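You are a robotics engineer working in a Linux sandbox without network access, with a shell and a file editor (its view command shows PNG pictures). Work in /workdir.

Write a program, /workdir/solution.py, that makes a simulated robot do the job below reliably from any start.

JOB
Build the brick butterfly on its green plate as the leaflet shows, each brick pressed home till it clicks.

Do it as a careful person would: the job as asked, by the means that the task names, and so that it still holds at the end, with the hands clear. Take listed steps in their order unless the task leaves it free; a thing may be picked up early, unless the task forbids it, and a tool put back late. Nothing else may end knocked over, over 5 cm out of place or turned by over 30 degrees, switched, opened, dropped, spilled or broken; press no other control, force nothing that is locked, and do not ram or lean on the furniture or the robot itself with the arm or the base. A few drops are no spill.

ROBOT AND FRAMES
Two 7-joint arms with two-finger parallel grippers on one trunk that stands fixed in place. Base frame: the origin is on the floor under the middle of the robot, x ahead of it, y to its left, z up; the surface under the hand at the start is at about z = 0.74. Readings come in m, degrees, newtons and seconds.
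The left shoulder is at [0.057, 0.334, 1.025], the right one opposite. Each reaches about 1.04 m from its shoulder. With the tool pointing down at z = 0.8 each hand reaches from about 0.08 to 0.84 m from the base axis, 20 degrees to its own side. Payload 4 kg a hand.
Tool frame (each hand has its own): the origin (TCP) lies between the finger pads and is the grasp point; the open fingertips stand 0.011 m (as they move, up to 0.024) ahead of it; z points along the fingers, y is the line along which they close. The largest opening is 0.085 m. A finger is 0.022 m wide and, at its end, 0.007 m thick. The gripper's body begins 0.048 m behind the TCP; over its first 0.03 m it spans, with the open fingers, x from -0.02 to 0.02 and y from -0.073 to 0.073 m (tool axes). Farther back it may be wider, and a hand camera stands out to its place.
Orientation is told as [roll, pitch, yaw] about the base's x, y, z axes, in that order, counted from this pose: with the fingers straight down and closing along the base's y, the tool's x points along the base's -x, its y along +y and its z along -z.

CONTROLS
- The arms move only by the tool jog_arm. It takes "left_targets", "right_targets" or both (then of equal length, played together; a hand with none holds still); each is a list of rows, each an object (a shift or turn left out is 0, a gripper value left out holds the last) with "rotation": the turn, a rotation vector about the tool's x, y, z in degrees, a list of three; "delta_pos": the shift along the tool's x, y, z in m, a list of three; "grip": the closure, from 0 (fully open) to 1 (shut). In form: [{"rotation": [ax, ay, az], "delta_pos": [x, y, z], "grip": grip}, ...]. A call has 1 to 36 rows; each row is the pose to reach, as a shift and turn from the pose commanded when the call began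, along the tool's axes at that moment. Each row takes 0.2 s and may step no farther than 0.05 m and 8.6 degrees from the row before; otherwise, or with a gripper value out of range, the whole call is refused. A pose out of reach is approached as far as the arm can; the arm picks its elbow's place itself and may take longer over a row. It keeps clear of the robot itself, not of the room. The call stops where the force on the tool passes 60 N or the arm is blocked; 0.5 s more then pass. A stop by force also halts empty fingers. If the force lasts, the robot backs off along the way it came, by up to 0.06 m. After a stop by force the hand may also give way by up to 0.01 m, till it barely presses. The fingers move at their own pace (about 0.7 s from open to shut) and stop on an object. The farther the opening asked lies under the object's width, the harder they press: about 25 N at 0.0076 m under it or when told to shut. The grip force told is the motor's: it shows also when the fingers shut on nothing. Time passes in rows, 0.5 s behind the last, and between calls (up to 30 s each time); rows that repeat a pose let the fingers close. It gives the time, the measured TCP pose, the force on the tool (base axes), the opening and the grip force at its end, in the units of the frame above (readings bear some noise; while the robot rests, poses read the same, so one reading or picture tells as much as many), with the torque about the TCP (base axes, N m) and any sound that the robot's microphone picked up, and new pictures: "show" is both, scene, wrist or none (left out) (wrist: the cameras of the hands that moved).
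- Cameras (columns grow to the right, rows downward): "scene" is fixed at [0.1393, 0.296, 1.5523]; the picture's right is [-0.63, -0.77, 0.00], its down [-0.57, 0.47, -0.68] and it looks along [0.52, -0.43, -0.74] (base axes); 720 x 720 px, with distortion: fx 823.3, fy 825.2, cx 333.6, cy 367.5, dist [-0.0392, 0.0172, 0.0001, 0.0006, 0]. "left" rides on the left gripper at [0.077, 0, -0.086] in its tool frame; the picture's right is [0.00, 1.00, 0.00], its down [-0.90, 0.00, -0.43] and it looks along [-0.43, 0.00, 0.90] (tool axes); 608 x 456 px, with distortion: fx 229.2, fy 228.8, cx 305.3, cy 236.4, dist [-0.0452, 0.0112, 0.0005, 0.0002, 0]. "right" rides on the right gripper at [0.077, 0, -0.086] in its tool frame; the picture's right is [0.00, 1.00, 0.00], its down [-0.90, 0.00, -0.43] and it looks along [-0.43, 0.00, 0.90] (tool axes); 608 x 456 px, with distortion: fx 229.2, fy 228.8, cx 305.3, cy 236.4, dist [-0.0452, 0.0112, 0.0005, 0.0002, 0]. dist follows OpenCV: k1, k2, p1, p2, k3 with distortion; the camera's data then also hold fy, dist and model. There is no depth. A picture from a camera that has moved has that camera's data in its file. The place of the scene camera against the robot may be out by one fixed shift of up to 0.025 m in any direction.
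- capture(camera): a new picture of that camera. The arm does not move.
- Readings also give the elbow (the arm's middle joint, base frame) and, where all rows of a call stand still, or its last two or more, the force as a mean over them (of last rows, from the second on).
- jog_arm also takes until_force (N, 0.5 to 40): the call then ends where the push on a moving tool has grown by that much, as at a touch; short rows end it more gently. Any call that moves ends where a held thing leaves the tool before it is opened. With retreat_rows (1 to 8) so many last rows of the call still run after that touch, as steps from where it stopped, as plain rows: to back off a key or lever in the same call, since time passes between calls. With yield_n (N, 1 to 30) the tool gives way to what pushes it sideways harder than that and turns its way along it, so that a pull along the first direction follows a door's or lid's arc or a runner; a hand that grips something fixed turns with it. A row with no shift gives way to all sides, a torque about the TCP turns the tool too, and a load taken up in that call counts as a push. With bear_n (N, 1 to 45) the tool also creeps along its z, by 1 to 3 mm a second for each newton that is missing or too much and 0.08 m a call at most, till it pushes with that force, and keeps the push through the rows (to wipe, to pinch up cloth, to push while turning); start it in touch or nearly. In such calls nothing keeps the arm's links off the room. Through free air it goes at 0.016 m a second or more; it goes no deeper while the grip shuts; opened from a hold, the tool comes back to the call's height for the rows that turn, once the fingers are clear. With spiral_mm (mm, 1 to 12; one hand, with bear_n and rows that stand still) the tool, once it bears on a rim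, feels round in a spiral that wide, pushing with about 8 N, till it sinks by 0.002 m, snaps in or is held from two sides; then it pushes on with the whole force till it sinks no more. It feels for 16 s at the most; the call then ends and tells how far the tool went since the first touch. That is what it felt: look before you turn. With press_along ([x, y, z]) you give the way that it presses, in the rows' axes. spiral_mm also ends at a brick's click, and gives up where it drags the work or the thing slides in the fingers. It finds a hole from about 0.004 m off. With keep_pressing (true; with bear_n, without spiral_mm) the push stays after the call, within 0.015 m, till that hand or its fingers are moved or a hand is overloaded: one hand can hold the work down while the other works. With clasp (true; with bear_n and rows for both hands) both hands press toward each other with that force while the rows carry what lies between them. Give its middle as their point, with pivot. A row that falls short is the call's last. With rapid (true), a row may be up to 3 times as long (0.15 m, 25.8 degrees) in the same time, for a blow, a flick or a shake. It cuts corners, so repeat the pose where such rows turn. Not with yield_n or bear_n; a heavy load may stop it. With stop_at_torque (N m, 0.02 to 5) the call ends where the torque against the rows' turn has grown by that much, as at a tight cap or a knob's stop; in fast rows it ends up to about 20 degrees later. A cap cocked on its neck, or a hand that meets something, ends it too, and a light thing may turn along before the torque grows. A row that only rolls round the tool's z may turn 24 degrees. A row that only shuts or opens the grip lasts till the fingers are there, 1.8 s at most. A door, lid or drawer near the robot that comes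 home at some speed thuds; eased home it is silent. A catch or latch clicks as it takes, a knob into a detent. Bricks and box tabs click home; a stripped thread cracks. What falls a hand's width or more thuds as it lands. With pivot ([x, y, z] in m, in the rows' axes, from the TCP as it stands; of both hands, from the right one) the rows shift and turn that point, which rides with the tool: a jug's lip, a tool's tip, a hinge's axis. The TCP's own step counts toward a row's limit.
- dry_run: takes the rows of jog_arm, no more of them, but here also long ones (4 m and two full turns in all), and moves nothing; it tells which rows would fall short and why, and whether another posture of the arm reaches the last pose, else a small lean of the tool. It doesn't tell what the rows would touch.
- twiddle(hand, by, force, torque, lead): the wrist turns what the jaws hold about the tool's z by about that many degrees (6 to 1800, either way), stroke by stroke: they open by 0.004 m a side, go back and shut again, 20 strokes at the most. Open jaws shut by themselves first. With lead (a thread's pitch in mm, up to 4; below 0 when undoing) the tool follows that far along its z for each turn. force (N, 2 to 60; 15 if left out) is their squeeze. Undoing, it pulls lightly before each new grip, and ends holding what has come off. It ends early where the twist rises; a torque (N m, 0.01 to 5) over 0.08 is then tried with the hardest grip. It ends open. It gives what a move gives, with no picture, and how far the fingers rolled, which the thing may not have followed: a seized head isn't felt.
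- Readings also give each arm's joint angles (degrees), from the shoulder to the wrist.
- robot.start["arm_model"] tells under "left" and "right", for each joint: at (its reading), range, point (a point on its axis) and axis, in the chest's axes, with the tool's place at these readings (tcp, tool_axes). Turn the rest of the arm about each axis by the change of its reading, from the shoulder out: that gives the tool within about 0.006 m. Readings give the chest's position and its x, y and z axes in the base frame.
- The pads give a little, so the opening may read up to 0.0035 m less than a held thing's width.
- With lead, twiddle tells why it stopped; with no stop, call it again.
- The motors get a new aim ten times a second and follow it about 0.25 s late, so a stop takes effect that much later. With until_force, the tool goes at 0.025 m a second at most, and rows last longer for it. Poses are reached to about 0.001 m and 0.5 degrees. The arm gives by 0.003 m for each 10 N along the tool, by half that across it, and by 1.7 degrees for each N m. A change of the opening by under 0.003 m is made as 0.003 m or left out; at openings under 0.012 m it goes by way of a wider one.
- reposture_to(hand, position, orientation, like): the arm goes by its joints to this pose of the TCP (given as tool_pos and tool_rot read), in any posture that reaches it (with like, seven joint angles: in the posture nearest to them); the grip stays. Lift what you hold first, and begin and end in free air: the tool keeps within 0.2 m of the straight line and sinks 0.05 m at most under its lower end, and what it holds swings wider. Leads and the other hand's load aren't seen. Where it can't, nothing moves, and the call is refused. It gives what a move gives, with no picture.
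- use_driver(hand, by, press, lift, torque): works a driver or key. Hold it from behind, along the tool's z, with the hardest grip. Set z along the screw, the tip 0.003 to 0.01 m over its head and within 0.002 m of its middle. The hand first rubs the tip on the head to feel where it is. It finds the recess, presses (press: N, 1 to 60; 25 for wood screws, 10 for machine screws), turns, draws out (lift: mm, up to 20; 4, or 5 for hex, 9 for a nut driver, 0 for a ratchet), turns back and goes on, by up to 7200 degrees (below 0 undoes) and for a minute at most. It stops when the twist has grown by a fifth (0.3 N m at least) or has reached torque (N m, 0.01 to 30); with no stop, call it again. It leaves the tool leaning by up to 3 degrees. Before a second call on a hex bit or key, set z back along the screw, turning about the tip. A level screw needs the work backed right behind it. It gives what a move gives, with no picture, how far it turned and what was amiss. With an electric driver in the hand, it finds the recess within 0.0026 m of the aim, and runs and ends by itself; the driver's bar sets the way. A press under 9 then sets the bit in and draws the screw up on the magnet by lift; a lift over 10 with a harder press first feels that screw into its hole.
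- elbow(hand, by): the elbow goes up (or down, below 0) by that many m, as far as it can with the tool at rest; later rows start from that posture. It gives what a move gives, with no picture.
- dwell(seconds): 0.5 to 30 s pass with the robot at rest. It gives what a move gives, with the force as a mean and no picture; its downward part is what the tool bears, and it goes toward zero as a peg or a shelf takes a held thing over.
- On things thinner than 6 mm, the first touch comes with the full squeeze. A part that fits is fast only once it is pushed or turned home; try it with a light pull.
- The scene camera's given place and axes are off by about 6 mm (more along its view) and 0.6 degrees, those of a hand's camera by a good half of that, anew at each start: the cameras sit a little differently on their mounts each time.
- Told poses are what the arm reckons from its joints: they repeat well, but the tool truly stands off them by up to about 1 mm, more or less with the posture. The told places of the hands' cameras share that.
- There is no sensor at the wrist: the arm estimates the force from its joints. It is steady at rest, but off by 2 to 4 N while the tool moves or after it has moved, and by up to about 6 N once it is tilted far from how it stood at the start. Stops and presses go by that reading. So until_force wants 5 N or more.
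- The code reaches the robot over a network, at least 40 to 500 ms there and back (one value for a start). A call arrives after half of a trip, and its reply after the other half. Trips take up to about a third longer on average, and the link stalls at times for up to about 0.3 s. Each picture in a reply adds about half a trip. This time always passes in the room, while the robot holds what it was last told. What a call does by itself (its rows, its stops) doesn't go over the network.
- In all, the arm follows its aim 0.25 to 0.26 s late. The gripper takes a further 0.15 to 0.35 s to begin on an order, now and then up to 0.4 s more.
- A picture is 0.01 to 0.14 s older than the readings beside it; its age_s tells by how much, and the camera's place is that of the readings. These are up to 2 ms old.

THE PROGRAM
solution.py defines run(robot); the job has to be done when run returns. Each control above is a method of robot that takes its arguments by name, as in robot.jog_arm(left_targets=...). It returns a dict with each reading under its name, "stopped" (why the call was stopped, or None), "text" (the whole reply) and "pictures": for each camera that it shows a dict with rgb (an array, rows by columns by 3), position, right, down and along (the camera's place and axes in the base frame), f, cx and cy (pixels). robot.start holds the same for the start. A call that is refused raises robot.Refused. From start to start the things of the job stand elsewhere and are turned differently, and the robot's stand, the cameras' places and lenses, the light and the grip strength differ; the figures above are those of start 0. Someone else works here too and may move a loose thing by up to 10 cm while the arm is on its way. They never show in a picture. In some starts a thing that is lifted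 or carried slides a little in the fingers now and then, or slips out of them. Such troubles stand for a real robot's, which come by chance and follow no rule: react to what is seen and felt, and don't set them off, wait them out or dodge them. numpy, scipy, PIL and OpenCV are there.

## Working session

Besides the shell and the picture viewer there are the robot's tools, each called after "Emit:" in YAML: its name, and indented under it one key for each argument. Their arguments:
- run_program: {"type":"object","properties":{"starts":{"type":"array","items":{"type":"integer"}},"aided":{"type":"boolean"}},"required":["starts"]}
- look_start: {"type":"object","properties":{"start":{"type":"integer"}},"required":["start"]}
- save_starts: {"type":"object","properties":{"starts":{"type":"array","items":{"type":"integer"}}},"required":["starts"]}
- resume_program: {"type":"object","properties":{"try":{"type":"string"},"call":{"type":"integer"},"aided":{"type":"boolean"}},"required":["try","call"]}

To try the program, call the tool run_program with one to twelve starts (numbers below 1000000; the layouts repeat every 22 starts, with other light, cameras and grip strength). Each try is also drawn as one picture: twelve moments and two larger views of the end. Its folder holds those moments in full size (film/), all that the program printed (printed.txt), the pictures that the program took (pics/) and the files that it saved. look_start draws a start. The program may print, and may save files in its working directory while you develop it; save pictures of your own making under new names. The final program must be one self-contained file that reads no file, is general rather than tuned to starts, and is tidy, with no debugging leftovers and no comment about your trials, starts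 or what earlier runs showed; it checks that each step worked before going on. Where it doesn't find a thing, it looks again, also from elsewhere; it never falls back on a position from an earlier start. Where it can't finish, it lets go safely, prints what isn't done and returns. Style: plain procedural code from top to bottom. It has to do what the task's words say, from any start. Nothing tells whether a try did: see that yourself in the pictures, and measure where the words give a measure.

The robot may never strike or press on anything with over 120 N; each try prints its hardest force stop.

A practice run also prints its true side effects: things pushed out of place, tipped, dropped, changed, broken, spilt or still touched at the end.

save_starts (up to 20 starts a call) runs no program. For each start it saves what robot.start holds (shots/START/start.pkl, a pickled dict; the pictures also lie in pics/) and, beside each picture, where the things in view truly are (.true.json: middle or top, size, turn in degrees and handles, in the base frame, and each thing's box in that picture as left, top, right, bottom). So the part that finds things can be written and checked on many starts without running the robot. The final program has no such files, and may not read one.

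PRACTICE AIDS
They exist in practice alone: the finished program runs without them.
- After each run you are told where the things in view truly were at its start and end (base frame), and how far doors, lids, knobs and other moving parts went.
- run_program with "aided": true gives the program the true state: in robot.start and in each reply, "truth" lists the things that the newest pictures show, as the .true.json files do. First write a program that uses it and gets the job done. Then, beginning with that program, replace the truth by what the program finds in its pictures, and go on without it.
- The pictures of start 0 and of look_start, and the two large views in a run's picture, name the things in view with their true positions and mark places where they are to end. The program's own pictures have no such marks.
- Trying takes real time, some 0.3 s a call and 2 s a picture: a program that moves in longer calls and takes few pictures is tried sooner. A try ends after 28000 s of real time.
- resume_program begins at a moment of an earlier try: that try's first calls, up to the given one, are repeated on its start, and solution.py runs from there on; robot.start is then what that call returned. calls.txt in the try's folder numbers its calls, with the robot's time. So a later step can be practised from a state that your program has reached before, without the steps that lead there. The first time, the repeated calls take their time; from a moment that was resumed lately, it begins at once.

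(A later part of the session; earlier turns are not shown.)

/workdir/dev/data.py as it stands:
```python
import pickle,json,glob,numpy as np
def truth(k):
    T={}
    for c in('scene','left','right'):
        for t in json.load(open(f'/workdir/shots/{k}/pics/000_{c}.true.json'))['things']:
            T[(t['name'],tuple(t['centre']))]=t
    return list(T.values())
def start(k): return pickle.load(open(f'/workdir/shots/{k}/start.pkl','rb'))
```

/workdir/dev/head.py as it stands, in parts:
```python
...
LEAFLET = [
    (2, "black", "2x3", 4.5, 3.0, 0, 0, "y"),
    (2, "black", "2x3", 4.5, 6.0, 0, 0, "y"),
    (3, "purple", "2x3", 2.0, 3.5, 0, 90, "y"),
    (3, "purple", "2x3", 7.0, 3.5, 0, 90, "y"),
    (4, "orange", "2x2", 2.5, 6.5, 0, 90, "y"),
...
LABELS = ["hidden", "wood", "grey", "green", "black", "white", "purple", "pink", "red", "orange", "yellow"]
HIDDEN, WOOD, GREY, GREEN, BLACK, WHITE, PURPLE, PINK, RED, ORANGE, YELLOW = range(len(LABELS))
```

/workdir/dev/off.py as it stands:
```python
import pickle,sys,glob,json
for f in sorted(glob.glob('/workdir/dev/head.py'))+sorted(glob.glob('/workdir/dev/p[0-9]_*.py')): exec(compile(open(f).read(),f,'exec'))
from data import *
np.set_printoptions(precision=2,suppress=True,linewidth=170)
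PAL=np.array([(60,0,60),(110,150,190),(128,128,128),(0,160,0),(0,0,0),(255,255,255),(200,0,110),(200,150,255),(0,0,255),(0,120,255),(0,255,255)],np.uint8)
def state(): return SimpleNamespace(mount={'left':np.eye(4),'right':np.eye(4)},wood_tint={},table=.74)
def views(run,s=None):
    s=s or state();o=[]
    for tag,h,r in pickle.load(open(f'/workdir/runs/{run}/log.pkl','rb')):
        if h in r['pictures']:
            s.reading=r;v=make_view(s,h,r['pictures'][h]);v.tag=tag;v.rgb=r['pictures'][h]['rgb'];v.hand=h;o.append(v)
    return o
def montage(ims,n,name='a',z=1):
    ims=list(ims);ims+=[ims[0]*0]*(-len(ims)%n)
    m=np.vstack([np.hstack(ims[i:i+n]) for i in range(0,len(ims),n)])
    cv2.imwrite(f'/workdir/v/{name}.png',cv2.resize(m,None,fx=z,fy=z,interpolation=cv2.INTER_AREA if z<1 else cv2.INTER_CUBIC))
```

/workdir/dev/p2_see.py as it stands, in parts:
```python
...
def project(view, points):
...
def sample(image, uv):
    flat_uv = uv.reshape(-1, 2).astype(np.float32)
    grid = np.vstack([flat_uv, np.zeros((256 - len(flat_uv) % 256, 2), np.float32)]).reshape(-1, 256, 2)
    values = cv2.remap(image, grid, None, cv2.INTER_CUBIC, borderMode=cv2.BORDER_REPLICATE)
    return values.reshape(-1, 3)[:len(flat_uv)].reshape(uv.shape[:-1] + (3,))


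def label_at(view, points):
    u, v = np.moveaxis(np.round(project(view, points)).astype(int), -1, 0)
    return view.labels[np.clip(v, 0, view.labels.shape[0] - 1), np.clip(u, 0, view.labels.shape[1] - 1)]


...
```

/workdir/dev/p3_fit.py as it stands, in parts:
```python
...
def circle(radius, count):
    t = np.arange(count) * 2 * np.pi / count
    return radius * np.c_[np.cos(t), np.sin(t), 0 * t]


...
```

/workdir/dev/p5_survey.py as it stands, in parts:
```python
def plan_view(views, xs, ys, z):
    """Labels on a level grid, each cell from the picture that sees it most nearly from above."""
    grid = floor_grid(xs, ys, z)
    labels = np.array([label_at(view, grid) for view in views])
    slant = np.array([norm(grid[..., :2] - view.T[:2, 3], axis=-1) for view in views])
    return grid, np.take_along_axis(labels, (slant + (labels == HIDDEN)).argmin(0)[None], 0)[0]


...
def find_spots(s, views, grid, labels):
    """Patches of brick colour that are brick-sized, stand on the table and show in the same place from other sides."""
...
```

Emit:
run_program:
  starts: [1,2,4,5,7,8,10,12,14,17,19,21]

```text
start 1: the program ran to its end; ended at 33 s after 14 calls; force stops 0; side effects: none; picture: runs/012_start1/film.png
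truly, at the start (base frame, m): green base plate middle [0.711, -0.193, 0.745], turned 87.0 degrees; black two-by-three brick middle [0.718, 0.258, 0.752], turned 165.0 degrees; black two-by-three brick middle [0.524, -0.116, 0.752], turned -127.0 degrees; purple two-by-three brick middle [0.735, -0.001, 0.752], turned -121.0 degrees; purple two-by-three brick middle [0.652, 0.24, 0.752], turned -85.0 degrees; orange two-by-two brick middle [0.534, -0.287, 0.752], turned -23.0 degrees; orange two-by-two brick middle [0.568, -0.533, 0.752], turned -22.0 degrees; purple two-by-three brick middle [0.652, -0.514, 0.752], turned -163.0 degrees; purple two-by-three brick middle [0.815, 0.052, 0.752], turned -71.0 degrees; orange two-by-two sloped brick middle [0.789, -0.32, 0.752], turned -178.0 degrees; orange two-by-two sloped brick middle [0.718, -0.071, 0.752], turned 145.0 degrees; pink two-by-two brick middle [0.705, -0.373, 0.752], turned -30.0 degrees; pink two-by-two brick middle [0.828, 0.126, 0.752], turned 58.0 degrees; black two-by-two sloped brick middle [0.689, -0.584, 0.752], turned -89.0 degrees; yellow two-by-two brick middle [0.625, -0.441, 0.752], turned 87.0 degrees; black two-by-two brick middle [0.54, -0.179, 0.752], turned -173.0 degrees
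truly, at the end (base frame, m): green base plate middle [0.711, -0.193, 0.745], turned 87.0 degrees; black two-by-three brick middle [0.718, 0.258, 0.752], turned 165.0 degrees; black two-by-three brick middle [0.524, -0.116, 0.752], turned -127.0 degrees; purple two-by-three brick middle [0.735, -0.001, 0.752], turned -121.0 degrees; purple two-by-three brick middle [0.652, 0.24, 0.752], turned -85.0 degrees; orange two-by-two brick middle [0.534, -0.287, 0.752], turned -23.0 degrees; orange two-by-two brick middle [0.568, -0.533, 0.752], turned -22.0 degrees; purple two-by-three brick middle [0.652, -0.514, 0.752], turned -163.0 degrees; purple two-by-three brick middle [0.815, 0.052, 0.752], turned -71.0 degrees; orange two-by-two sloped brick middle [0.789, -0.32, 0.752], turned -178.0 degrees; orange two-by-two sloped brick middle [0.718, -0.071, 0.752], turned 145.0 degrees; pink two-by-two brick middle [0.705, -0.373, 0.752], turned -30.0 degrees; pink two-by-two brick middle [0.828, 0.126, 0.752], turned 58.0 degrees; black two-by-two sloped brick middle [0.689, -0.584, 0.752], turned -89.0 degrees; yellow two-by-two brick middle [0.625, -0.441, 0.752], turned 87.0 degrees; black two-by-two brick middle [0.54, -0.179, 0.752], turned -173.0 degrees

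start 2: the program ran to its end; ended at 32 s after 14 calls; force stops 0; side effects: none; picture: runs/012_start2/film.png
truly, at the start (base frame, m): green base plate middle [0.702, -0.218, 0.745], turned 88.0 degrees; black two-by-three brick middle [0.684, 0.296, 0.752], turned -11.0 degrees; black two-by-three brick middle [0.593, -0.343, 0.752], turned -172.0 degrees; purple two-by-three brick middle [0.631, -0.081, 0.752], turned 115.0 degrees; purple two-by-three brick middle [0.826, 0.133, 0.752], turned 176.0 degrees; orange two-by-two brick middle [0.535, -0.298, 0.752], turned -179.0 degrees; orange two-by-two brick middle [0.699, -0.468, 0.752], turned -57.0 degrees; purple two-by-three brick middle [0.792, -0.466, 0.752], turned -93.0 degrees; purple two-by-three brick middle [0.622, 0.008, 0.752], turned -129.0 degrees; orange two-by-two sloped brick middle [0.57, -0.239, 0.752], turned 129.0 degrees; orange two-by-two sloped brick middle [0.519, 0.288, 0.752], turned 105.0 degrees; pink two-by-two brick middle [0.549, -0.416, 0.752], turned -111.0 degrees; pink two-by-two brick middle [0.55, -0.138, 0.752], turned 113.0 degrees; black two-by-two sloped brick middle [0.609, -0.503, 0.752], turned 175.0 degrees; yellow two-by-two brick middle [0.845, -0.333, 0.752], turned 65.0 degrees; black two-by-two brick middle [0.836, -0.135, 0.752], turned 57.0 degrees
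truly, at the end (base frame, m): green base plate middle [0.702, -0.218, 0.745], turned 88.0 degrees; black two-by-three brick middle [0.684, 0.296, 0.752], turned -11.0 degrees; black two-by-three brick middle [0.593, -0.343, 0.752], turned -172.0 degrees; purple two-by-three brick middle [0.631, -0.081, 0.752], turned 115.0 degrees; purple two-by-three brick middle [0.826, 0.133, 0.752], turned 176.0 degrees; orange two-by-two brick middle [0.535, -0.298, 0.752], turned -179.0 degrees; orange two-by-two brick middle [0.699, -0.468, 0.752], turned -57.0 degrees; purple two-by-three brick middle [0.792, -0.466, 0.752], turned -93.0 degrees; purple two-by-three brick middle [0.622, 0.008, 0.752], turned -129.0 degrees; orange two-by-two sloped brick middle [0.57, -0.239, 0.752], turned 129.0 degrees; orange two-by-two sloped brick middle [0.519, 0.288, 0.752], turned 105.0 degrees; pink two-by-two brick middle [0.549, -0.416, 0.752], turned -111.0 degrees; pink two-by-two brick middle [0.55, -0.138, 0.752], turned 113.0 degrees; black two-by-two sloped brick middle [0.609, -0.503, 0.752], turned 175.0 degrees; yellow two-by-two brick middle [0.845, -0.333, 0.752], turned 65.0 degrees; black two-by-two brick middle [0.836, -0.135, 0.752], turned 57.0 degrees

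start 4: the program ran to its end; ended at 35 s after 14 calls; force stops 0; side effects: none; picture: runs/012_start4/film.png
truly, at the start (base frame, m): green base plate middle [0.748, -0.302, 0.745], turned -35.0 degrees; black two-by-three brick middle [0.614, 0.045, 0.752], turned -18.0 degrees; black two-by-three brick middle [0.596, -0.257, 0.752], turned -3.0 degrees; purple two-by-three brick middle [0.58, 0.128, 0.752], turned 63.0 degrees; purple two-by-three brick middle [0.801, 0.12, 0.752], turned -117.0 degrees; orange two-by-two brick middle [0.716, -0.505, 0.752], turned 158.0 degrees; orange two-by-two brick middle [0.558, -0.31, 0.752], turned -9.0 degrees; purple two-by-three brick middle [0.571, -0.467, 0.752], turned -54.0 degrees; purple two-by-three brick middle [0.801, -0.117, 0.752], turned -128.0 degrees; orange two-by-two sloped brick middle [0.561, -0.381, 0.752], turned -121.0 degrees; orange two-by-two sloped brick middle [0.547, -0.186, 0.752], turned -87.0 degrees; pink two-by-two brick middle [0.563, -0.639, 0.752], turned 5.0 degrees; pink two-by-two brick middle [0.585, 0.203, 0.752], turned 109.0 degrees; black two-by-two sloped brick middle [0.637, -0.503, 0.752], turned 12.0 degrees; yellow two-by-two brick middle [0.791, -0.478, 0.752], turned -81.0 degrees; black two-by-two brick middle [0.727, -0.096, 0.752], turned 41.0 degrees
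truly, at the end (base frame, m): green base plate middle [0.748, -0.302, 0.745], turned -35.0 degrees; black two-by-three brick middle [0.614, 0.045, 0.752], turned -18.0 degrees; black two-by-three brick middle [0.596, -0.257, 0.752], turned -3.0 degrees; purple two-by-three brick middle [0.58, 0.128, 0.752], turned 63.0 degrees; purple two-by-three brick middle [0.801, 0.12, 0.752], turned -117.0 degrees; orange two-by-two brick middle [0.716, -0.505, 0.752], turned 158.0 degrees; orange two-by-two brick middle [0.558, -0.31, 0.752], turned -9.0 degrees; purple two-by-three brick middle [0.571, -0.467, 0.752], turned -54.0 degrees; purple two-by-three brick middle [0.801, -0.117, 0.752], turned -128.0 degrees; orange two-by-two sloped brick middle [0.561, -0.381, 0.752], turned -121.0 degrees; orange two-by-two sloped brick middle [0.547, -0.186, 0.752], turned -87.0 degrees; pink two-by-two brick middle [0.563, -0.639, 0.752], turned 5.0 degrees; pink two-by-two brick middle [0.585, 0.203, 0.752], turned 109.0 degrees; black two-by-two sloped brick middle [0.637, -0.503, 0.752], turned 12.0 degrees; yellow two-by-two brick middle [0.791, -0.478, 0.752], turned -81.0 degrees; black two-by-two brick middle [0.727, -0.096, 0.752], turned 41.0 degrees

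start 5: the program ran to its end; ended at 31 s after 14 calls; force stops 0; side effects: none; picture: runs/012_start5/film.png
truly, at the start (base frame, m): green base plate middle [0.759, -0.181, 0.745], turned 171.0 degrees; black two-by-three brick middle [0.706, 0.037, 0.752], turned -180.0 degrees; black two-by-three brick middle [0.832, -0.425, 0.752], turned 88.0 degrees; purple two-by-three brick middle [0.671, 0.179, 0.752], turned -79.0 degrees; purple two-by-three brick middle [0.737, 0.277, 0.752], turned -127.0 degrees; orange two-by-two brick middle [0.66, -0.673, 0.752], turned 109.0 degrees; orange two-by-two brick middle [0.788, -0.353, 0.752], turned -133.0 degrees; purple two-by-three brick middle [0.721, -0.582, 0.752], turned 97.0 degrees; purple two-by-three brick middle [0.561, 0.05, 0.752], turned 54.0 degrees; orange two-by-two sloped brick middle [0.64, -0.485, 0.752], turned -171.0 degrees; orange two-by-two sloped brick middle [0.686, -0.033, 0.752], turned 58.0 degrees; pink two-by-two brick middle [0.603, -0.327, 0.752], turned 90.0 degrees; pink two-by-two brick middle [0.609, 0.144, 0.752], turned -81.0 degrees; black two-by-two sloped brick middle [0.554, -0.227, 0.752], turned -177.0 degrees; yellow two-by-two brick middle [0.58, -0.165, 0.752], turned 113.0 degrees; black two-by-two brick middle [0.807, 0.08, 0.752], turned 35.0 degrees
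truly, at the end (base frame, m): green base plate middle [0.759, -0.181, 0.745], turned 171.0 degrees; black two-by-three brick middle [0.706, 0.037, 0.752], turned -180.0 degrees; black two-by-three brick middle [0.832, -0.425, 0.752], turned 88.0 degrees; purple two-by-three brick middle [0.671, 0.179, 0.752], turned -79.0 degrees; purple two-by-three brick middle [0.737, 0.277, 0.752], turned -127.0 degrees; orange two-by-two brick middle [0.66, -0.673, 0.752], turned 109.0 degrees; orange two-by-two brick middle [0.788, -0.353, 0.752], turned -133.0 degrees; purple two-by-three brick middle [0.721, -0.582, 0.752], turned 97.0 degrees; purple two-by-three brick middle [0.561, 0.05, 0.752], turned 54.0 degrees; orange two-by-two sloped brick middle [0.64, -0.485, 0.752], turned -171.0 degrees; orange two-by-two sloped brick middle [0.686, -0.033, 0.752], turned 58.0 degrees; pink two-by-two brick middle [0.603, -0.327, 0.752], turned 90.0 degrees; pink two-by-two brick middle [0.609, 0.144, 0.752], turned -81.0 degrees; black two-by-two sloped brick middle [0.554, -0.227, 0.752], turned -177.0 degrees; yellow two-by-two brick middle [0.58, -0.165, 0.752], turned 113.0 degrees; black two-by-two brick middle [0.807, 0.08, 0.752], turned 35.0 degrees

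start 7: the program ran to its end; ended at 35 s after 14 calls; force stops 0; side effects: none; picture: runs/012_start7/film.png
truly, at the start (base frame, m): green base plate middle [0.761, -0.176, 0.745], turned 86.0 degrees; black two-by-three brick middle [0.62, -0.106, 0.752], turned 159.0 degrees; black two-by-three brick middle [0.803, -0.404, 0.752], turned 100.0 degrees; purple two-by-three brick middle [0.846, 0.11, 0.752], turned -137.0 degrees; purple two-by-three brick middle [0.571, 0.028, 0.752], turned -103.0 degrees; orange two-by-two brick middle [0.658, -0.661, 0.752], turned 160.0 degrees; orange two-by-two brick middle [0.574, -0.601, 0.752], turned 20.0 degrees; purple two-by-three brick middle [0.675, -0.496, 0.752], turned -114.0 degrees; purple two-by-three brick middle [0.663, 0.089, 0.752], turned -31.0 degrees; orange two-by-two sloped brick middle [0.542, -0.231, 0.752], turned -41.0 degrees; orange two-by-two sloped brick middle [0.677, 0.246, 0.752], turned 32.0 degrees; pink two-by-two brick middle [0.611, -0.288, 0.752], turned 141.0 degrees; pink two-by-two brick middle [0.601, -0.223, 0.752], turned 127.0 degrees; black two-by-two sloped brick middle [0.543, -0.294, 0.752], turned -164.0 degrees; yellow two-by-two brick middle [0.605, -0.345, 0.752], turned -84.0 degrees; black two-by-two brick middle [0.574, 0.114, 0.752], turned -134.0 degrees
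truly, at the end (base frame, m): green base plate middle [0.761, -0.176, 0.745], turned 86.0 degrees; black two-by-three brick middle [0.62, -0.106, 0.752], turned 159.0 degrees; black two-by-three brick middle [0.803, -0.404, 0.752], turned 100.0 degrees; purple two-by-three brick middle [0.846, 0.11, 0.752], turned -137.0 degrees; purple two-by-three brick middle [0.571, 0.028, 0.752], turned -103.0 degrees; orange two-by-two brick middle [0.658, -0.661, 0.752], turned 160.0 degrees; orange two-by-two brick middle [0.574, -0.601, 0.752], turned 20.0 degrees; purple two-by-three brick middle [0.675, -0.496, 0.752], turned -114.0 degrees; purple two-by-three brick middle [0.663, 0.089, 0.752], turned -31.0 degrees; orange two-by-two sloped brick middle [0.542, -0.231, 0.752], turned -41.0 degrees; orange two-by-two sloped brick middle [0.677, 0.246, 0.752], turned 32.0 degrees; pink two-by-two brick middle [0.611, -0.288, 0.752], turned 141.0 degrees; pink two-by-two brick middle [0.601, -0.223, 0.752], turned 127.0 degrees; black two-by-two sloped brick middle [0.543, -0.294, 0.752], turned -164.0 degrees; yellow two-by-two brick middle [0.605, -0.345, 0.752], turned -84.0 degrees; black two-by-two brick middle [0.574, 0.114, 0.752], turned -134.0 degrees

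start 8: the program ran to its end; ended at 36 s after 14 calls; force stops 0; side effects: none; picture: runs/012_start8/film.png
truly, at the start (base frame, m): green base plate middle [0.743, -0.171, 0.745], turned 8.0 degrees; black two-by-three brick middle [0.641, 0.07, 0.752], turned -1.0 degrees; black two-by-three brick middle [0.73, -0.413, 0.752], turned -17.0 degrees; purple two-by-three brick middle [0.578, -0.079, 0.752], turned -56.0 degrees; purple two-by-three brick middle [0.746, 0.166, 0.752], turned -92.0 degrees; orange two-by-two brick middle [0.571, -0.313, 0.752], turned 2.0 degrees; orange two-by-two brick middle [0.669, -0.474, 0.752], turned 143.0 degrees; purple two-by-three brick middle [0.577, -0.383, 0.752], turned -94.0 degrees; purple two-by-three brick middle [0.543, 0.188, 0.752], turned 38.0 degrees; orange two-by-two sloped brick middle [0.687, -0.61, 0.752], turned -70.0 degrees; orange two-by-two sloped brick middle [0.537, 0.063, 0.752], turned -99.0 degrees; pink two-by-two brick middle [0.566, -0.468, 0.752], turned -124.0 degrees; pink two-by-two brick middle [0.739, -0.044, 0.752], turned 2.0 degrees; black two-by-two sloped brick middle [0.591, -0.53, 0.752], turned 30.0 degrees; yellow two-by-two brick middle [0.553, -0.223, 0.752], turned -128.0 degrees; black two-by-two brick middle [0.879, 0.019, 0.752], turned 174.0 degrees
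truly, at the end (base frame, m): green base plate middle [0.743, -0.171, 0.745], turned 8.0 degrees; black two-by-three brick middle [0.641, 0.07, 0.752], turned -1.0 degrees; black two-by-three brick middle [0.73, -0.413, 0.752], turned -17.0 degrees; purple two-by-three brick middle [0.578, -0.079, 0.752], turned -56.0 degrees; purple two-by-three brick middle [0.746, 0.166, 0.752], turned -92.0 degrees; orange two-by-two brick middle [0.571, -0.313, 0.752], turned 2.0 degrees; orange two-by-two brick middle [0.669, -0.474, 0.752], turned 143.0 degrees; purple two-by-three brick middle [0.577, -0.383, 0.752], turned -94.0 degrees; purple two-by-three brick middle [0.543, 0.188, 0.752], turned 38.0 degrees; orange two-by-two sloped brick middle [0.687, -0.61, 0.752], turned -70.0 degrees; orange two-by-two sloped brick middle [0.537, 0.063, 0.752], turned -99.0 degrees; pink two-by-two brick middle [0.566, -0.468, 0.752], turned -124.0 degrees; pink two-by-two brick middle [0.739, -0.044, 0.752], turned 2.0 degrees; black two-by-two sloped brick middle [0.591, -0.53, 0.752], turned 30.0 degrees; yellow two-by-two brick middle [0.553, -0.223, 0.752], turned -128.0 degrees; black two-by-two brick middle [0.879, 0.019, 0.752], turned 174.0 degrees

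start 10: the program ran to its end; ended at 35 s after 14 calls; force stops 0; side effects: none; picture: runs/012_start10/film.png
truly, at the start (base frame, m): green base plate middle [0.743, -0.084, 0.745], turned -106.0 degrees; black two-by-three brick middle [0.855, 0.069, 0.752], turned 24.0 degrees; black two-by-three brick middle [0.619, -0.271, 0.752], turned -95.0 degrees; purple two-by-three brick middle [0.556, 0.101, 0.752], turned 71.0 degrees; purple two-by-three brick middle [0.847, 0.208, 0.752], turned -15.0 degrees; orange two-by-two brick middle [0.68, -0.552, 0.752], turned -142.0 degrees; orange two-by-two brick middle [0.877, -0.269, 0.752], turned 0.0 degrees; purple two-by-three brick middle [0.774, -0.425, 0.752], turned 11.0 degrees; purple two-by-three brick middle [0.709, 0.094, 0.752], turned 68.0 degrees; orange two-by-two sloped brick middle [0.605, -0.072, 0.752], turned 175.0 degrees; orange two-by-two sloped brick middle [0.756, 0.302, 0.752], turned -71.0 degrees; pink two-by-two brick middle [0.682, -0.49, 0.752], turned -45.0 degrees; pink two-by-two brick middle [0.575, 0.194, 0.752], turned 80.0 degrees; black two-by-two sloped brick middle [0.522, -0.316, 0.752], turned 169.0 degrees; yellow two-by-two brick middle [0.711, -0.281, 0.752], turned -87.0 degrees; black two-by-two brick middle [0.655, 0.311, 0.752], turned 126.0 degrees
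truly, at the end (base frame, m): green base plate middle [0.743, -0.084, 0.745], turned -106.0 degrees; black two-by-three brick middle [0.855, 0.069, 0.752], turned 24.0 degrees; black two-by-three brick middle [0.619, -0.271, 0.752], turned -95.0 degrees; purple two-by-three brick middle [0.556, 0.101, 0.752], turned 71.0 degrees; purple two-by-three brick middle [0.847, 0.208, 0.752], turned -15.0 degrees; orange two-by-two brick middle [0.68, -0.552, 0.752], turned -142.0 degrees; purple two-by-three brick middle [0.774, -0.425, 0.752], turned 11.0 degrees; purple two-by-three brick middle [0.709, 0.094, 0.752], turned 68.0 degrees; orange two-by-two sloped brick middle [0.605, -0.072, 0.752], turned 175.0 degrees; orange two-by-two sloped brick middle [0.756, 0.302, 0.752], turned -71.0 degrees; pink two-by-two brick middle [0.682, -0.49, 0.752], turned -45.0 degrees; pink two-by-two brick middle [0.575, 0.194, 0.752], turned 80.0 degrees; black two-by-two sloped brick middle [0.522, -0.316, 0.752], turned 169.0 degrees; yellow two-by-two brick middle [0.711, -0.281, 0.752], turned -87.0 degrees; black two-by-two brick middle [0.655, 0.311, 0.752], turned 126.0 degrees; white round brick middle [0.537, -0.174, 0.752], turned -120.0 degrees

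start 12: the program ran to its end; ended at 33 s after 14 calls; force stops 0; side effects: none; picture: runs/012_start12/film.png
truly, at the start (base frame, m): green base plate middle [0.702, -0.341, 0.745], turned -168.0 degrees; black two-by-three brick middle [0.784, -0.103, 0.752], turned -110.0 degrees; black two-by-three brick middle [0.811, -0.62, 0.752], turned 53.0 degrees; purple two-by-three brick middle [0.55, -0.062, 0.752], turned -31.0 degrees; purple two-by-three brick middle [0.709, -0.05, 0.752], turned -27.0 degrees; orange two-by-two brick middle [0.893, -0.479, 0.752], turned -132.0 degrees; orange two-by-two brick middle [0.55, -0.321, 0.752], turned -131.0 degrees; purple two-by-three brick middle [0.59, -0.491, 0.752], turned -7.0 degrees; purple two-by-three brick middle [0.549, 0.027, 0.752], turned 80.0 degrees; orange two-by-two sloped brick middle [0.693, -0.48, 0.752], turned 63.0 degrees; orange two-by-two sloped brick middle [0.737, -0.177, 0.752], turned 109.0 degrees; pink two-by-two brick middle [0.702, -0.555, 0.752], turned -107.0 degrees; pink two-by-two brick middle [0.784, 0.067, 0.752], turned 34.0 degrees; black two-by-two sloped brick middle [0.578, -0.682, 0.752], turned -179.0 degrees; yellow two-by-two brick middle [0.536, -0.417, 0.752], turned 99.0 degrees; black two-by-two brick middle [0.687, 0.042, 0.752], turned -122.0 degrees
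truly, at the end (base frame, m): green base plate middle [0.702, -0.341, 0.745], turned -168.0 degrees; black two-by-three brick middle [0.784, -0.103, 0.752], turned -110.0 degrees; black two-by-three brick middle [0.811, -0.62, 0.752], turned 53.0 degrees; purple two-by-three brick middle [0.55, -0.062, 0.752], turned -31.0 degrees; purple two-by-three brick middle [0.709, -0.05, 0.752], turned -27.0 degrees; orange two-by-two brick middle [0.893, -0.479, 0.752], turned -132.0 degrees; orange two-by-two brick middle [0.55, -0.321, 0.752], turned -131.0 degrees; purple two-by-three brick middle [0.59, -0.491, 0.752], turned -7.0 degrees; purple two-by-three brick middle [0.549, 0.027, 0.752], turned 80.0 degrees; orange two-by-two sloped brick middle [0.693, -0.48, 0.752], turned 63.0 degrees; orange two-by-two sloped brick middle [0.737, -0.177, 0.752], turned 109.0 degrees; pink two-by-two brick middle [0.702, -0.555, 0.752], turned -107.0 degrees; pink two-by-two brick middle [0.784, 0.067, 0.752], turned 34.0 degrees; black two-by-two sloped brick middle [0.578, -0.682, 0.752], turned -179.0 degrees; yellow two-by-two brick middle [0.536, -0.417, 0.752], turned 99.0 degrees; black two-by-two brick middle [0.687, 0.042, 0.752], turned -122.0 degrees

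start 14: the program ran to its end; ended at 35 s after 14 calls; force stops 0; side effects: none; picture: runs/012_start14/film.png
truly, at the start (base frame, m): green base plate middle [0.651, -0.212, 0.745], turned 33.0 degrees; black two-by-three brick middle [0.642, 0.257, 0.752], turned -164.0 degrees; black two-by-three brick middle [0.605, -0.444, 0.752], turned 63.0 degrees; purple two-by-three brick middle [0.639, 0.131, 0.752], turned 153.0 degrees; purple two-by-three brick middle [0.568, 0.159, 0.752], turned 107.0 degrees; orange two-by-two brick middle [0.801, -0.514, 0.752], turned -63.0 degrees; orange two-by-two brick middle [0.675, -0.369, 0.752], turned -33.0 degrees; purple two-by-three brick middle [0.652, -0.668, 0.752], turned -95.0 degrees; purple two-by-three brick middle [0.585, -0.053, 0.752], turned -76.0 degrees; orange two-by-two sloped brick middle [0.873, -0.453, 0.752], turned 160.0 degrees; orange two-by-two sloped brick middle [0.838, 0.175, 0.752], turned 66.0 degrees; pink two-by-two brick middle [0.747, -0.36, 0.752], turned 71.0 degrees; pink two-by-two brick middle [0.516, 0.069, 0.752], turned -176.0 degrees; black two-by-two sloped brick middle [0.667, -0.598, 0.752], turned 7.0 degrees; yellow two-by-two brick middle [0.801, -0.057, 0.752], turned 149.0 degrees; black two-by-two brick middle [0.721, 0.196, 0.752], turned 5.0 degrees
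truly, at the end (base frame, m): green base plate middle [0.651, -0.212, 0.745], turned 33.0 degrees; black two-by-three brick middle [0.642, 0.257, 0.752], turned -164.0 degrees; black two-by-three brick middle [0.605, -0.444, 0.752], turned 63.0 degrees; purple two-by-three brick middle [0.639, 0.131, 0.752], turned 153.0 degrees; purple two-by-three brick middle [0.568, 0.159, 0.752], turned 107.0 degrees; orange two-by-two brick middle [0.801, -0.514, 0.752], turned -63.0 degrees; orange two-by-two brick middle [0.675, -0.369, 0.752], turned -33.0 degrees; purple two-by-three brick middle [0.652, -0.668, 0.752], turned -95.0 degrees; purple two-by-three brick middle [0.585, -0.053, 0.752], turned -76.0 degrees; orange two-by-two sloped brick middle [0.873, -0.453, 0.752], turned 160.0 degrees; orange two-by-two sloped brick middle [0.838, 0.175, 0.752], turned 66.0 degrees; pink two-by-two brick middle [0.747, -0.36, 0.752], turned 71.0 degrees; pink two-by-two brick middle [0.516, 0.069, 0.752], turned -176.0 degrees; black two-by-two sloped brick middle [0.667, -0.598, 0.752], turned 7.0 degrees; yellow two-by-two brick middle [0.801, -0.057, 0.752], turned 149.0 degrees; black two-by-two brick middle [0.721, 0.196, 0.752], turned 5.0 degrees

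start 17: the program ran to its end; ended at 33 s after 14 calls; force stops 0; side effects: none; picture: runs/012_start17/film.png
truly, at the start (base frame, m): green base plate middle [0.711, -0.201, 0.745], turned 167.0 degrees; black two-by-three brick middle [0.813, 0.065, 0.752], turned 132.0 degrees; black two-by-three brick middle [0.574, -0.336, 0.752], turned 157.0 degrees; purple two-by-three brick middle [0.645, -0.027, 0.752], turned -126.0 degrees; purple two-by-three brick middle [0.741, 0.118, 0.752], turned -43.0 degrees; orange two-by-two brick middle [0.554, -0.678, 0.752], turned 61.0 degrees; orange two-by-two brick middle [0.786, -0.547, 0.752], turned 49.0 degrees; purple two-by-three brick middle [0.57, -0.424, 0.752], turned 148.0 degrees; purple two-by-three brick middle [0.655, 0.078, 0.752], turned -117.0 degrees; orange two-by-two sloped brick middle [0.652, -0.514, 0.752], turned 14.0 degrees; orange two-by-two sloped brick middle [0.569, 0.032, 0.752], turned -88.0 degrees; pink two-by-two brick middle [0.852, -0.517, 0.752], turned 76.0 degrees; pink two-by-two brick middle [0.604, 0.282, 0.752], turned 142.0 degrees; black two-by-two sloped brick middle [0.666, -0.42, 0.752], turned -129.0 degrees; yellow two-by-two brick middle [0.568, -0.555, 0.752], turned 107.0 degrees; black two-by-two brick middle [0.76, -0.061, 0.752], turned 32.0 degrees
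truly, at the end (base frame, m): green base plate middle [0.711, -0.201, 0.745], turned 167.0 degrees; black two-by-three brick middle [0.813, 0.065, 0.752], turned 132.0 degrees; black two-by-three brick middle [0.574, -0.336, 0.752], turned 157.0 degrees; purple two-by-three brick middle [0.645, -0.027, 0.752], turned -126.0 degrees; purple two-by-three brick middle [0.741, 0.118, 0.752], turned -43.0 degrees; orange two-by-two brick middle [0.554, -0.678, 0.752], turned 61.0 degrees; orange two-by-two brick middle [0.786, -0.547, 0.752], turned 49.0 degrees; purple two-by-three brick middle [0.57, -0.424, 0.752], turned 148.0 degrees; purple two-by-three brick middle [0.655, 0.078, 0.752], turned -117.0 degrees; orange two-by-two sloped brick middle [0.652, -0.514, 0.752], turned 14.0 degrees; orange two-by-two sloped brick middle [0.569, 0.032, 0.752], turned -88.0 degrees; pink two-by-two brick middle [0.852, -0.517, 0.752], turned 76.0 degrees; pink two-by-two brick middle [0.604, 0.282, 0.752], turned 142.0 degrees; black two-by-two sloped brick middle [0.666, -0.42, 0.752], turned -129.0 degrees; yellow two-by-two brick middle [0.568, -0.555, 0.752], turned 107.0 degrees; black two-by-two brick middle [0.76, -0.061, 0.752], turned 32.0 degrees

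start 19: the program ran to its end; ended at 38 s after 14 calls; force stops 0; side effects: none; picture: runs/012_start19/film.png
truly, at the start (base frame, m): green base plate middle [0.703, -0.122, 0.745], turned -170.0 degrees; black two-by-three brick middle [0.616, 0.152, 0.752], turned 106.0 degrees; black two-by-three brick middle [0.729, -0.351, 0.752], turned 129.0 degrees; purple two-by-three brick middle [0.73, 0.11, 0.752], turned -113.0 degrees; purple two-by-three brick middle [0.636, 0.023, 0.752], turned 162.0 degrees; orange two-by-two brick middle [0.784, -0.253, 0.752], turned 161.0 degrees; orange two-by-two brick middle [0.664, -0.295, 0.752], turned 23.0 degrees; purple two-by-three brick middle [0.57, -0.034, 0.752], turned 80.0 degrees; purple two-by-three brick middle [0.845, 0.246, 0.752], turned -43.0 degrees; orange two-by-two sloped brick middle [0.568, -0.195, 0.752], turned -35.0 degrees; orange two-by-two sloped brick middle [0.831, 0.009, 0.752], turned -26.0 degrees; pink two-by-two brick middle [0.645, -0.38, 0.752], turned -100.0 degrees; pink two-by-two brick middle [0.775, 0.407, 0.752], turned 30.0 degrees; black two-by-two sloped brick middle [0.559, -0.511, 0.752], turned 6.0 degrees; yellow two-by-two brick middle [0.594, -0.614, 0.752], turned -170.0 degrees; black two-by-two brick middle [0.572, 0.268, 0.752], turned 55.0 degrees
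truly, at the end (base frame, m): green base plate middle [0.703, -0.122, 0.745], turned -170.0 degrees; black two-by-three brick middle [0.616, 0.152, 0.752], turned 106.0 degrees; black two-by-three brick middle [0.729, -0.351, 0.752], turned 129.0 degrees; purple two-by-three brick middle [0.73, 0.11, 0.752], turned -113.0 degrees; purple two-by-three brick middle [0.636, 0.023, 0.752], turned 162.0 degrees; orange two-by-two brick middle [0.784, -0.253, 0.752], turned 161.0 degrees; orange two-by-two brick middle [0.664, -0.295, 0.752], turned 23.0 degrees; purple two-by-three brick middle [0.57, -0.034, 0.752], turned 80.0 degrees; purple two-by-three brick middle [0.845, 0.246, 0.752], turned -43.0 degrees; orange two-by-two sloped brick middle [0.568, -0.195, 0.752], turned -35.0 degrees; orange two-by-two sloped brick middle [0.831, 0.009, 0.752], turned -26.0 degrees; pink two-by-two brick middle [0.645, -0.38, 0.752], turned -100.0 degrees; pink two-by-two brick middle [0.775, 0.407, 0.752], turned 30.0 degrees; black two-by-two sloped brick middle [0.559, -0.511, 0.752], turned 6.0 degrees; yellow two-by-two brick middle [0.594, -0.614, 0.752], turned -170.0 degrees; black two-by-two brick middle [0.572, 0.268, 0.752], turned 55.0 degrees

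start 21: the program ran to its end; ended at 32 s after 14 calls; force stops 0; side effects: none; picture: runs/012_start21/film.png
truly, at the start (base frame, m): green base plate middle [0.678, -0.14, 0.745], turned 57.0 degrees; black two-by-three brick middle [0.564, 0.289, 0.752], turned 134.0 degrees; black two-by-three brick middle [0.655, 0.096, 0.752], turned 39.0 degrees; purple two-by-three brick middle [0.734, 0.301, 0.752], turned 61.0 degrees; purple two-by-three brick middle [0.576, 0.095, 0.752], turned 33.0 degrees; orange two-by-two brick middle [0.868, -0.218, 0.752], turned 101.0 degrees; orange two-by-two brick middle [0.736, -0.399, 0.752], turned 97.0 degrees; purple two-by-three brick middle [0.82, -0.434, 0.752], turned -88.0 degrees; purple two-by-three brick middle [0.717, 0.182, 0.752], turned -85.0 degrees; orange two-by-two sloped brick middle [0.638, -0.391, 0.752], turned 138.0 degrees; orange two-by-two sloped brick middle [0.836, 0.083, 0.752], turned -19.0 degrees; pink two-by-two brick middle [0.674, -0.63, 0.752], turned 113.0 degrees; pink two-by-two brick middle [0.601, 0.219, 0.752], turned 38.0 degrees; black two-by-two sloped brick middle [0.538, -0.396, 0.752], turned 65.0 degrees; yellow two-by-two brick middle [0.75, 0.058, 0.752], turned 136.0 degrees; black two-by-two brick middle [0.527, -0.142, 0.752], turned 176.0 degrees
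truly, at the end (base frame, m): green base plate middle [0.678, -0.14, 0.745], turned 57.0 degrees; black two-by-three brick middle [0.564, 0.289, 0.752], turned 134.0 degrees; black two-by-three brick middle [0.655, 0.096, 0.752], turned 39.0 degrees; purple two-by-three brick middle [0.734, 0.301, 0.752], turned 61.0 degrees; purple two-by-three brick middle [0.576, 0.095, 0.752], turned 33.0 degrees; orange two-by-two brick middle [0.868, -0.218, 0.752], turned 101.0 degrees; orange two-by-two brick middle [0.736, -0.399, 0.752], turned 97.0 degrees; purple two-by-three brick middle [0.82, -0.434, 0.752], turned -88.0 degrees; purple two-by-three brick middle [0.717, 0.182, 0.752], turned -85.0 degrees; orange two-by-two sloped brick middle [0.638, -0.391, 0.752], turned 138.0 degrees; orange two-by-two sloped brick middle [0.836, 0.083, 0.752], turned -19.0 degrees; pink two-by-two brick middle [0.674, -0.63, 0.752], turned 113.0 degrees; pink two-by-two brick middle [0.601, 0.219, 0.752], turned 38.0 degrees; black two-by-two sloped brick middle [0.538, -0.396, 0.752], turned 65.0 degrees; yellow two-by-two brick middle [0.75, 0.058, 0.752], turned 136.0 degrees; black two-by-two brick middle [0.527, -0.142, 0.752], turned 176.0 degrees
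```

```bash
cd /workdir/dev && cat > t4.py <<'E'
from off import *
import time,collections
ims=[]
for k in(1, 2, 4, 5, 7, 8, 10, 12, 14, 17, 19, 21):
    s=state();V=views(f'012_start{k}',s);t=time.time()
    grid,lab=plan_view(V,np.arange(.44,1.04,.002),np.arange(-.9,.55,.002),.752)
    sp=find_spots(s,V,grid,lab)
    rgb=np.array([sample(v.image,project(v,grid)) for v in V]);L=np.array([label_at(v,grid) for v in V]);sl=np.array([norm(grid[...,:2]-v.T[:2,3],axis=-1) for v in V])
    im=np.take_along_axis(rgb,(sl+(L==0)).argmin(0)[None,...,None],0)[0].clip(0,255).astype(np.uint8)[::-1,::-1,::-1].copy()
    good=[]
    for p in sp:
        ok=np.median(p.votes)>.5 and p.wood.max()>.5
        c=(int((.55-p.at[1])/.002),int((1.04-p.at[0])/.002));cv2.circle(im,c,16,PAL[p.colour].tolist() if ok else (255,255,0),2 if ok else 1)
        if ok: good.append(p)
    cnt=collections.Counter(LABELS[p.colour] for p in good);want=collections.Counter(l[1] for l in LEAFLET)
    print(k,'missing',dict(want-cnt),'extra',dict(cnt-want),'far',np.sort([min(np.hypot(p.at[0]-.057,p.at[1]-q*.334) for q in(1,-1)) for p in good])[-2:])
    cv2.putText(im,str(k),(5,20),0,.7,(0,255,255),2);ims.append(im)
montage(ims,3,z=.9)
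E
python t4.py
```

```text
1 missing {} extra {'pink': 1, 'red': 2, 'black': 1, 'white': 1} far [0.96 0.96]
2 missing {'yellow': 1} extra {'red': 1, 'black': 1} far [0.93 0.94]
4 missing {} extra {'red': 1, 'white': 2} far [0.89 0.9 ]
5 missing {} extra {'red': 1} far [0.8  0.96]
7 missing {} extra {'red': 1, 'black': 1} far [0.93 0.94]
8 missing {} extra {} far [0.76 0.87]
10 missing {} extra {} far [0.82 0.83]
12 missing {} extra {'red': 2} far [0.89 0.94]
14 missing {} extra {'black': 1, 'white': 1} far [0.88 0.89]
17 missing {} extra {} far [0.8  0.81]
19 missing {} extra {'black': 1} far [0.84 0.96]
21 missing {} extra {'red': 1} far [0.81 0.97]
```

View /workdir/v/a.png

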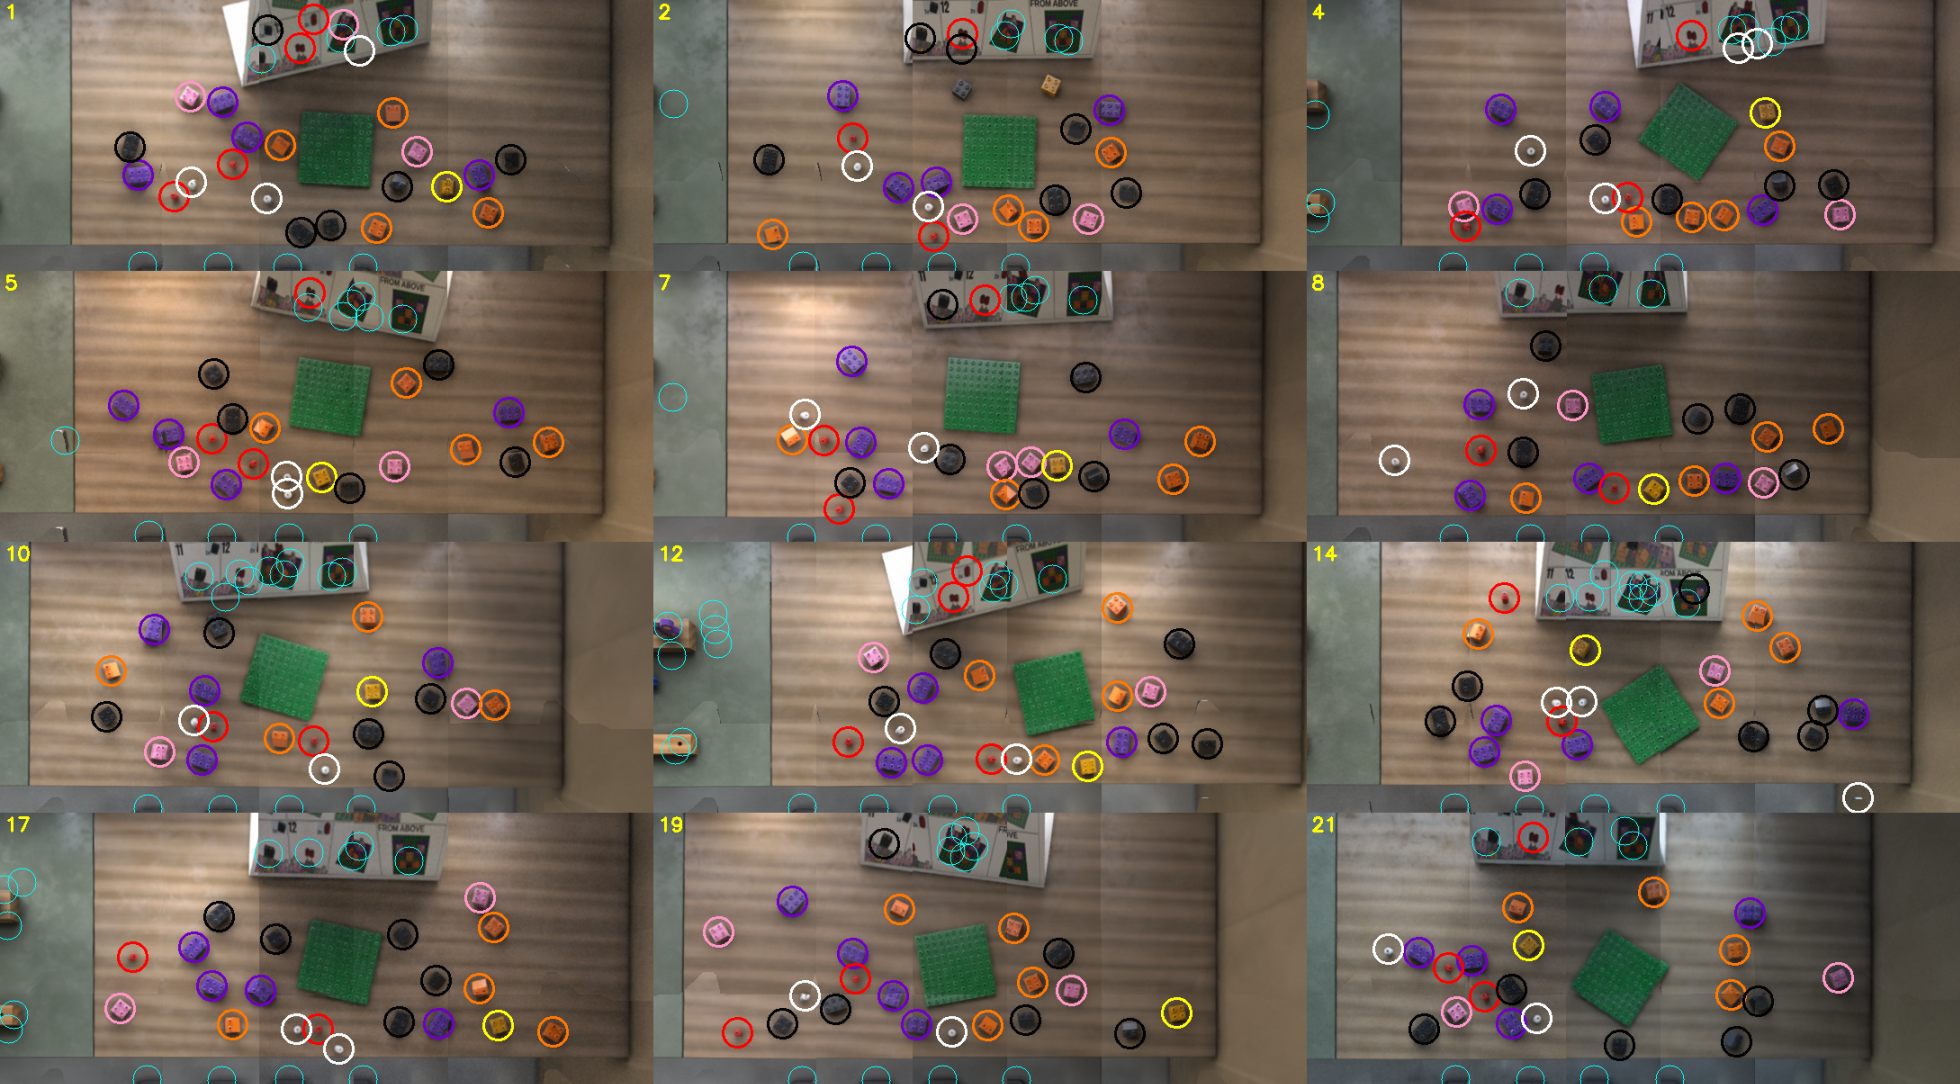

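```bash
cd /workdir
cd dev && cat > c2.py <<'E'
from off import *
S={};ims=[]
for k in(1, 2, 4, 5, 7, 8, 10, 12, 14, 17, 19, 21):
    s=state();V=views(f'012_start{k}',s);tr=truth(k)
    for v in V:
        w=s.wood_tint[v.hand]-[.15,.19];gain=np.exp([-w[0],0,w[1]])
        lin=((cv2.GaussianBlur(v.image,(0,0),.9)+8)*gain)**2.2
        for t in tr:
            if t['size'][0]>.2: continue
            c=np.array(t['centre']);P=c+np.array([[a,b,0] for a in(-.009,0,.009) for b in(-.009,0,.009)])
            if (label_at(v,P)==0).any() or norm(c[:2]-v.T[:2,3])>.3: continue
            r,g,b=np.median(sample(lin.astype(np.float32),project(v,P)),0)
            h=np.degrees(np.arctan2(3**.5*(g-b),2*r-g-b));sat=np.log(max(r,g,b)/min(r,g,b))/2.2
            S.setdefault(t['name'].split()[0],[]).append([h,sat])
            if k==2 and t['centre'][0]>.83:
                u,q=project(v,c).astype(int);ims.append(cv2.resize(np.hstack([cv2.getRectSubPix(v.rgb[...,::-1].copy(),(60,60),(int(u),int(q))),cv2.getRectSubPix(PAL[v.labels],(60,60),(int(u),int(q)))]),None,fx=3,fy=3))
        for lab in(RED,WOOD):
            m=ndimage.binary_erosion(v.labels==lab,iterations=2)
            if m.sum()>20:
                r,g,b=np.median(lin[m],0);S.setdefault(LABELS[lab],[]).append([np.degrees(np.arctan2(3**.5*(g-b),2*r-g-b)),np.log(max(r,g,b)/min(r,g,b))/2.2])
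for n,a in S.items():
    a=np.array(a);print(n,len(a),*[np.percentile(a[:,i],[0,2,50,98,100]) for i in range(2)])
montage(ims,4)
E
python c2.py
```

```text
black 158 [-172.98 -147.84 -124.74  140.84  178.61] [0.   0.   0.05 0.18 0.2 ]
purple 159 [-110.11 -107.25 -104.72 -100.91  -96.55] [0.28 0.34 0.74 0.84 0.88]
orange 145 [ 8.85  8.98 10.7  25.1  36.19] [0.44 0.54 1.49 2.02 2.19]
red 91 [-1.76  0.25  0.75  1.55  1.74] [0.65 1.03 1.33 1.51 1.55]
wood 120 [26.3  26.69 28.19 31.22 32.25] [0.29 0.3  0.34 0.37 0.38]
green 62 [127.53 128.16 131.   138.   140.25] [0.25 0.28 0.79 1.08 1.15]
pink 74 [-28.66 -26.89 -20.69 -16.21 -15.98] [0.27 0.32 0.47 0.52 0.53]
yellow 39 [24.96 25.04 27.38 30.88 31.37] [0.53 0.59 1.55 2.42 2.45]
```

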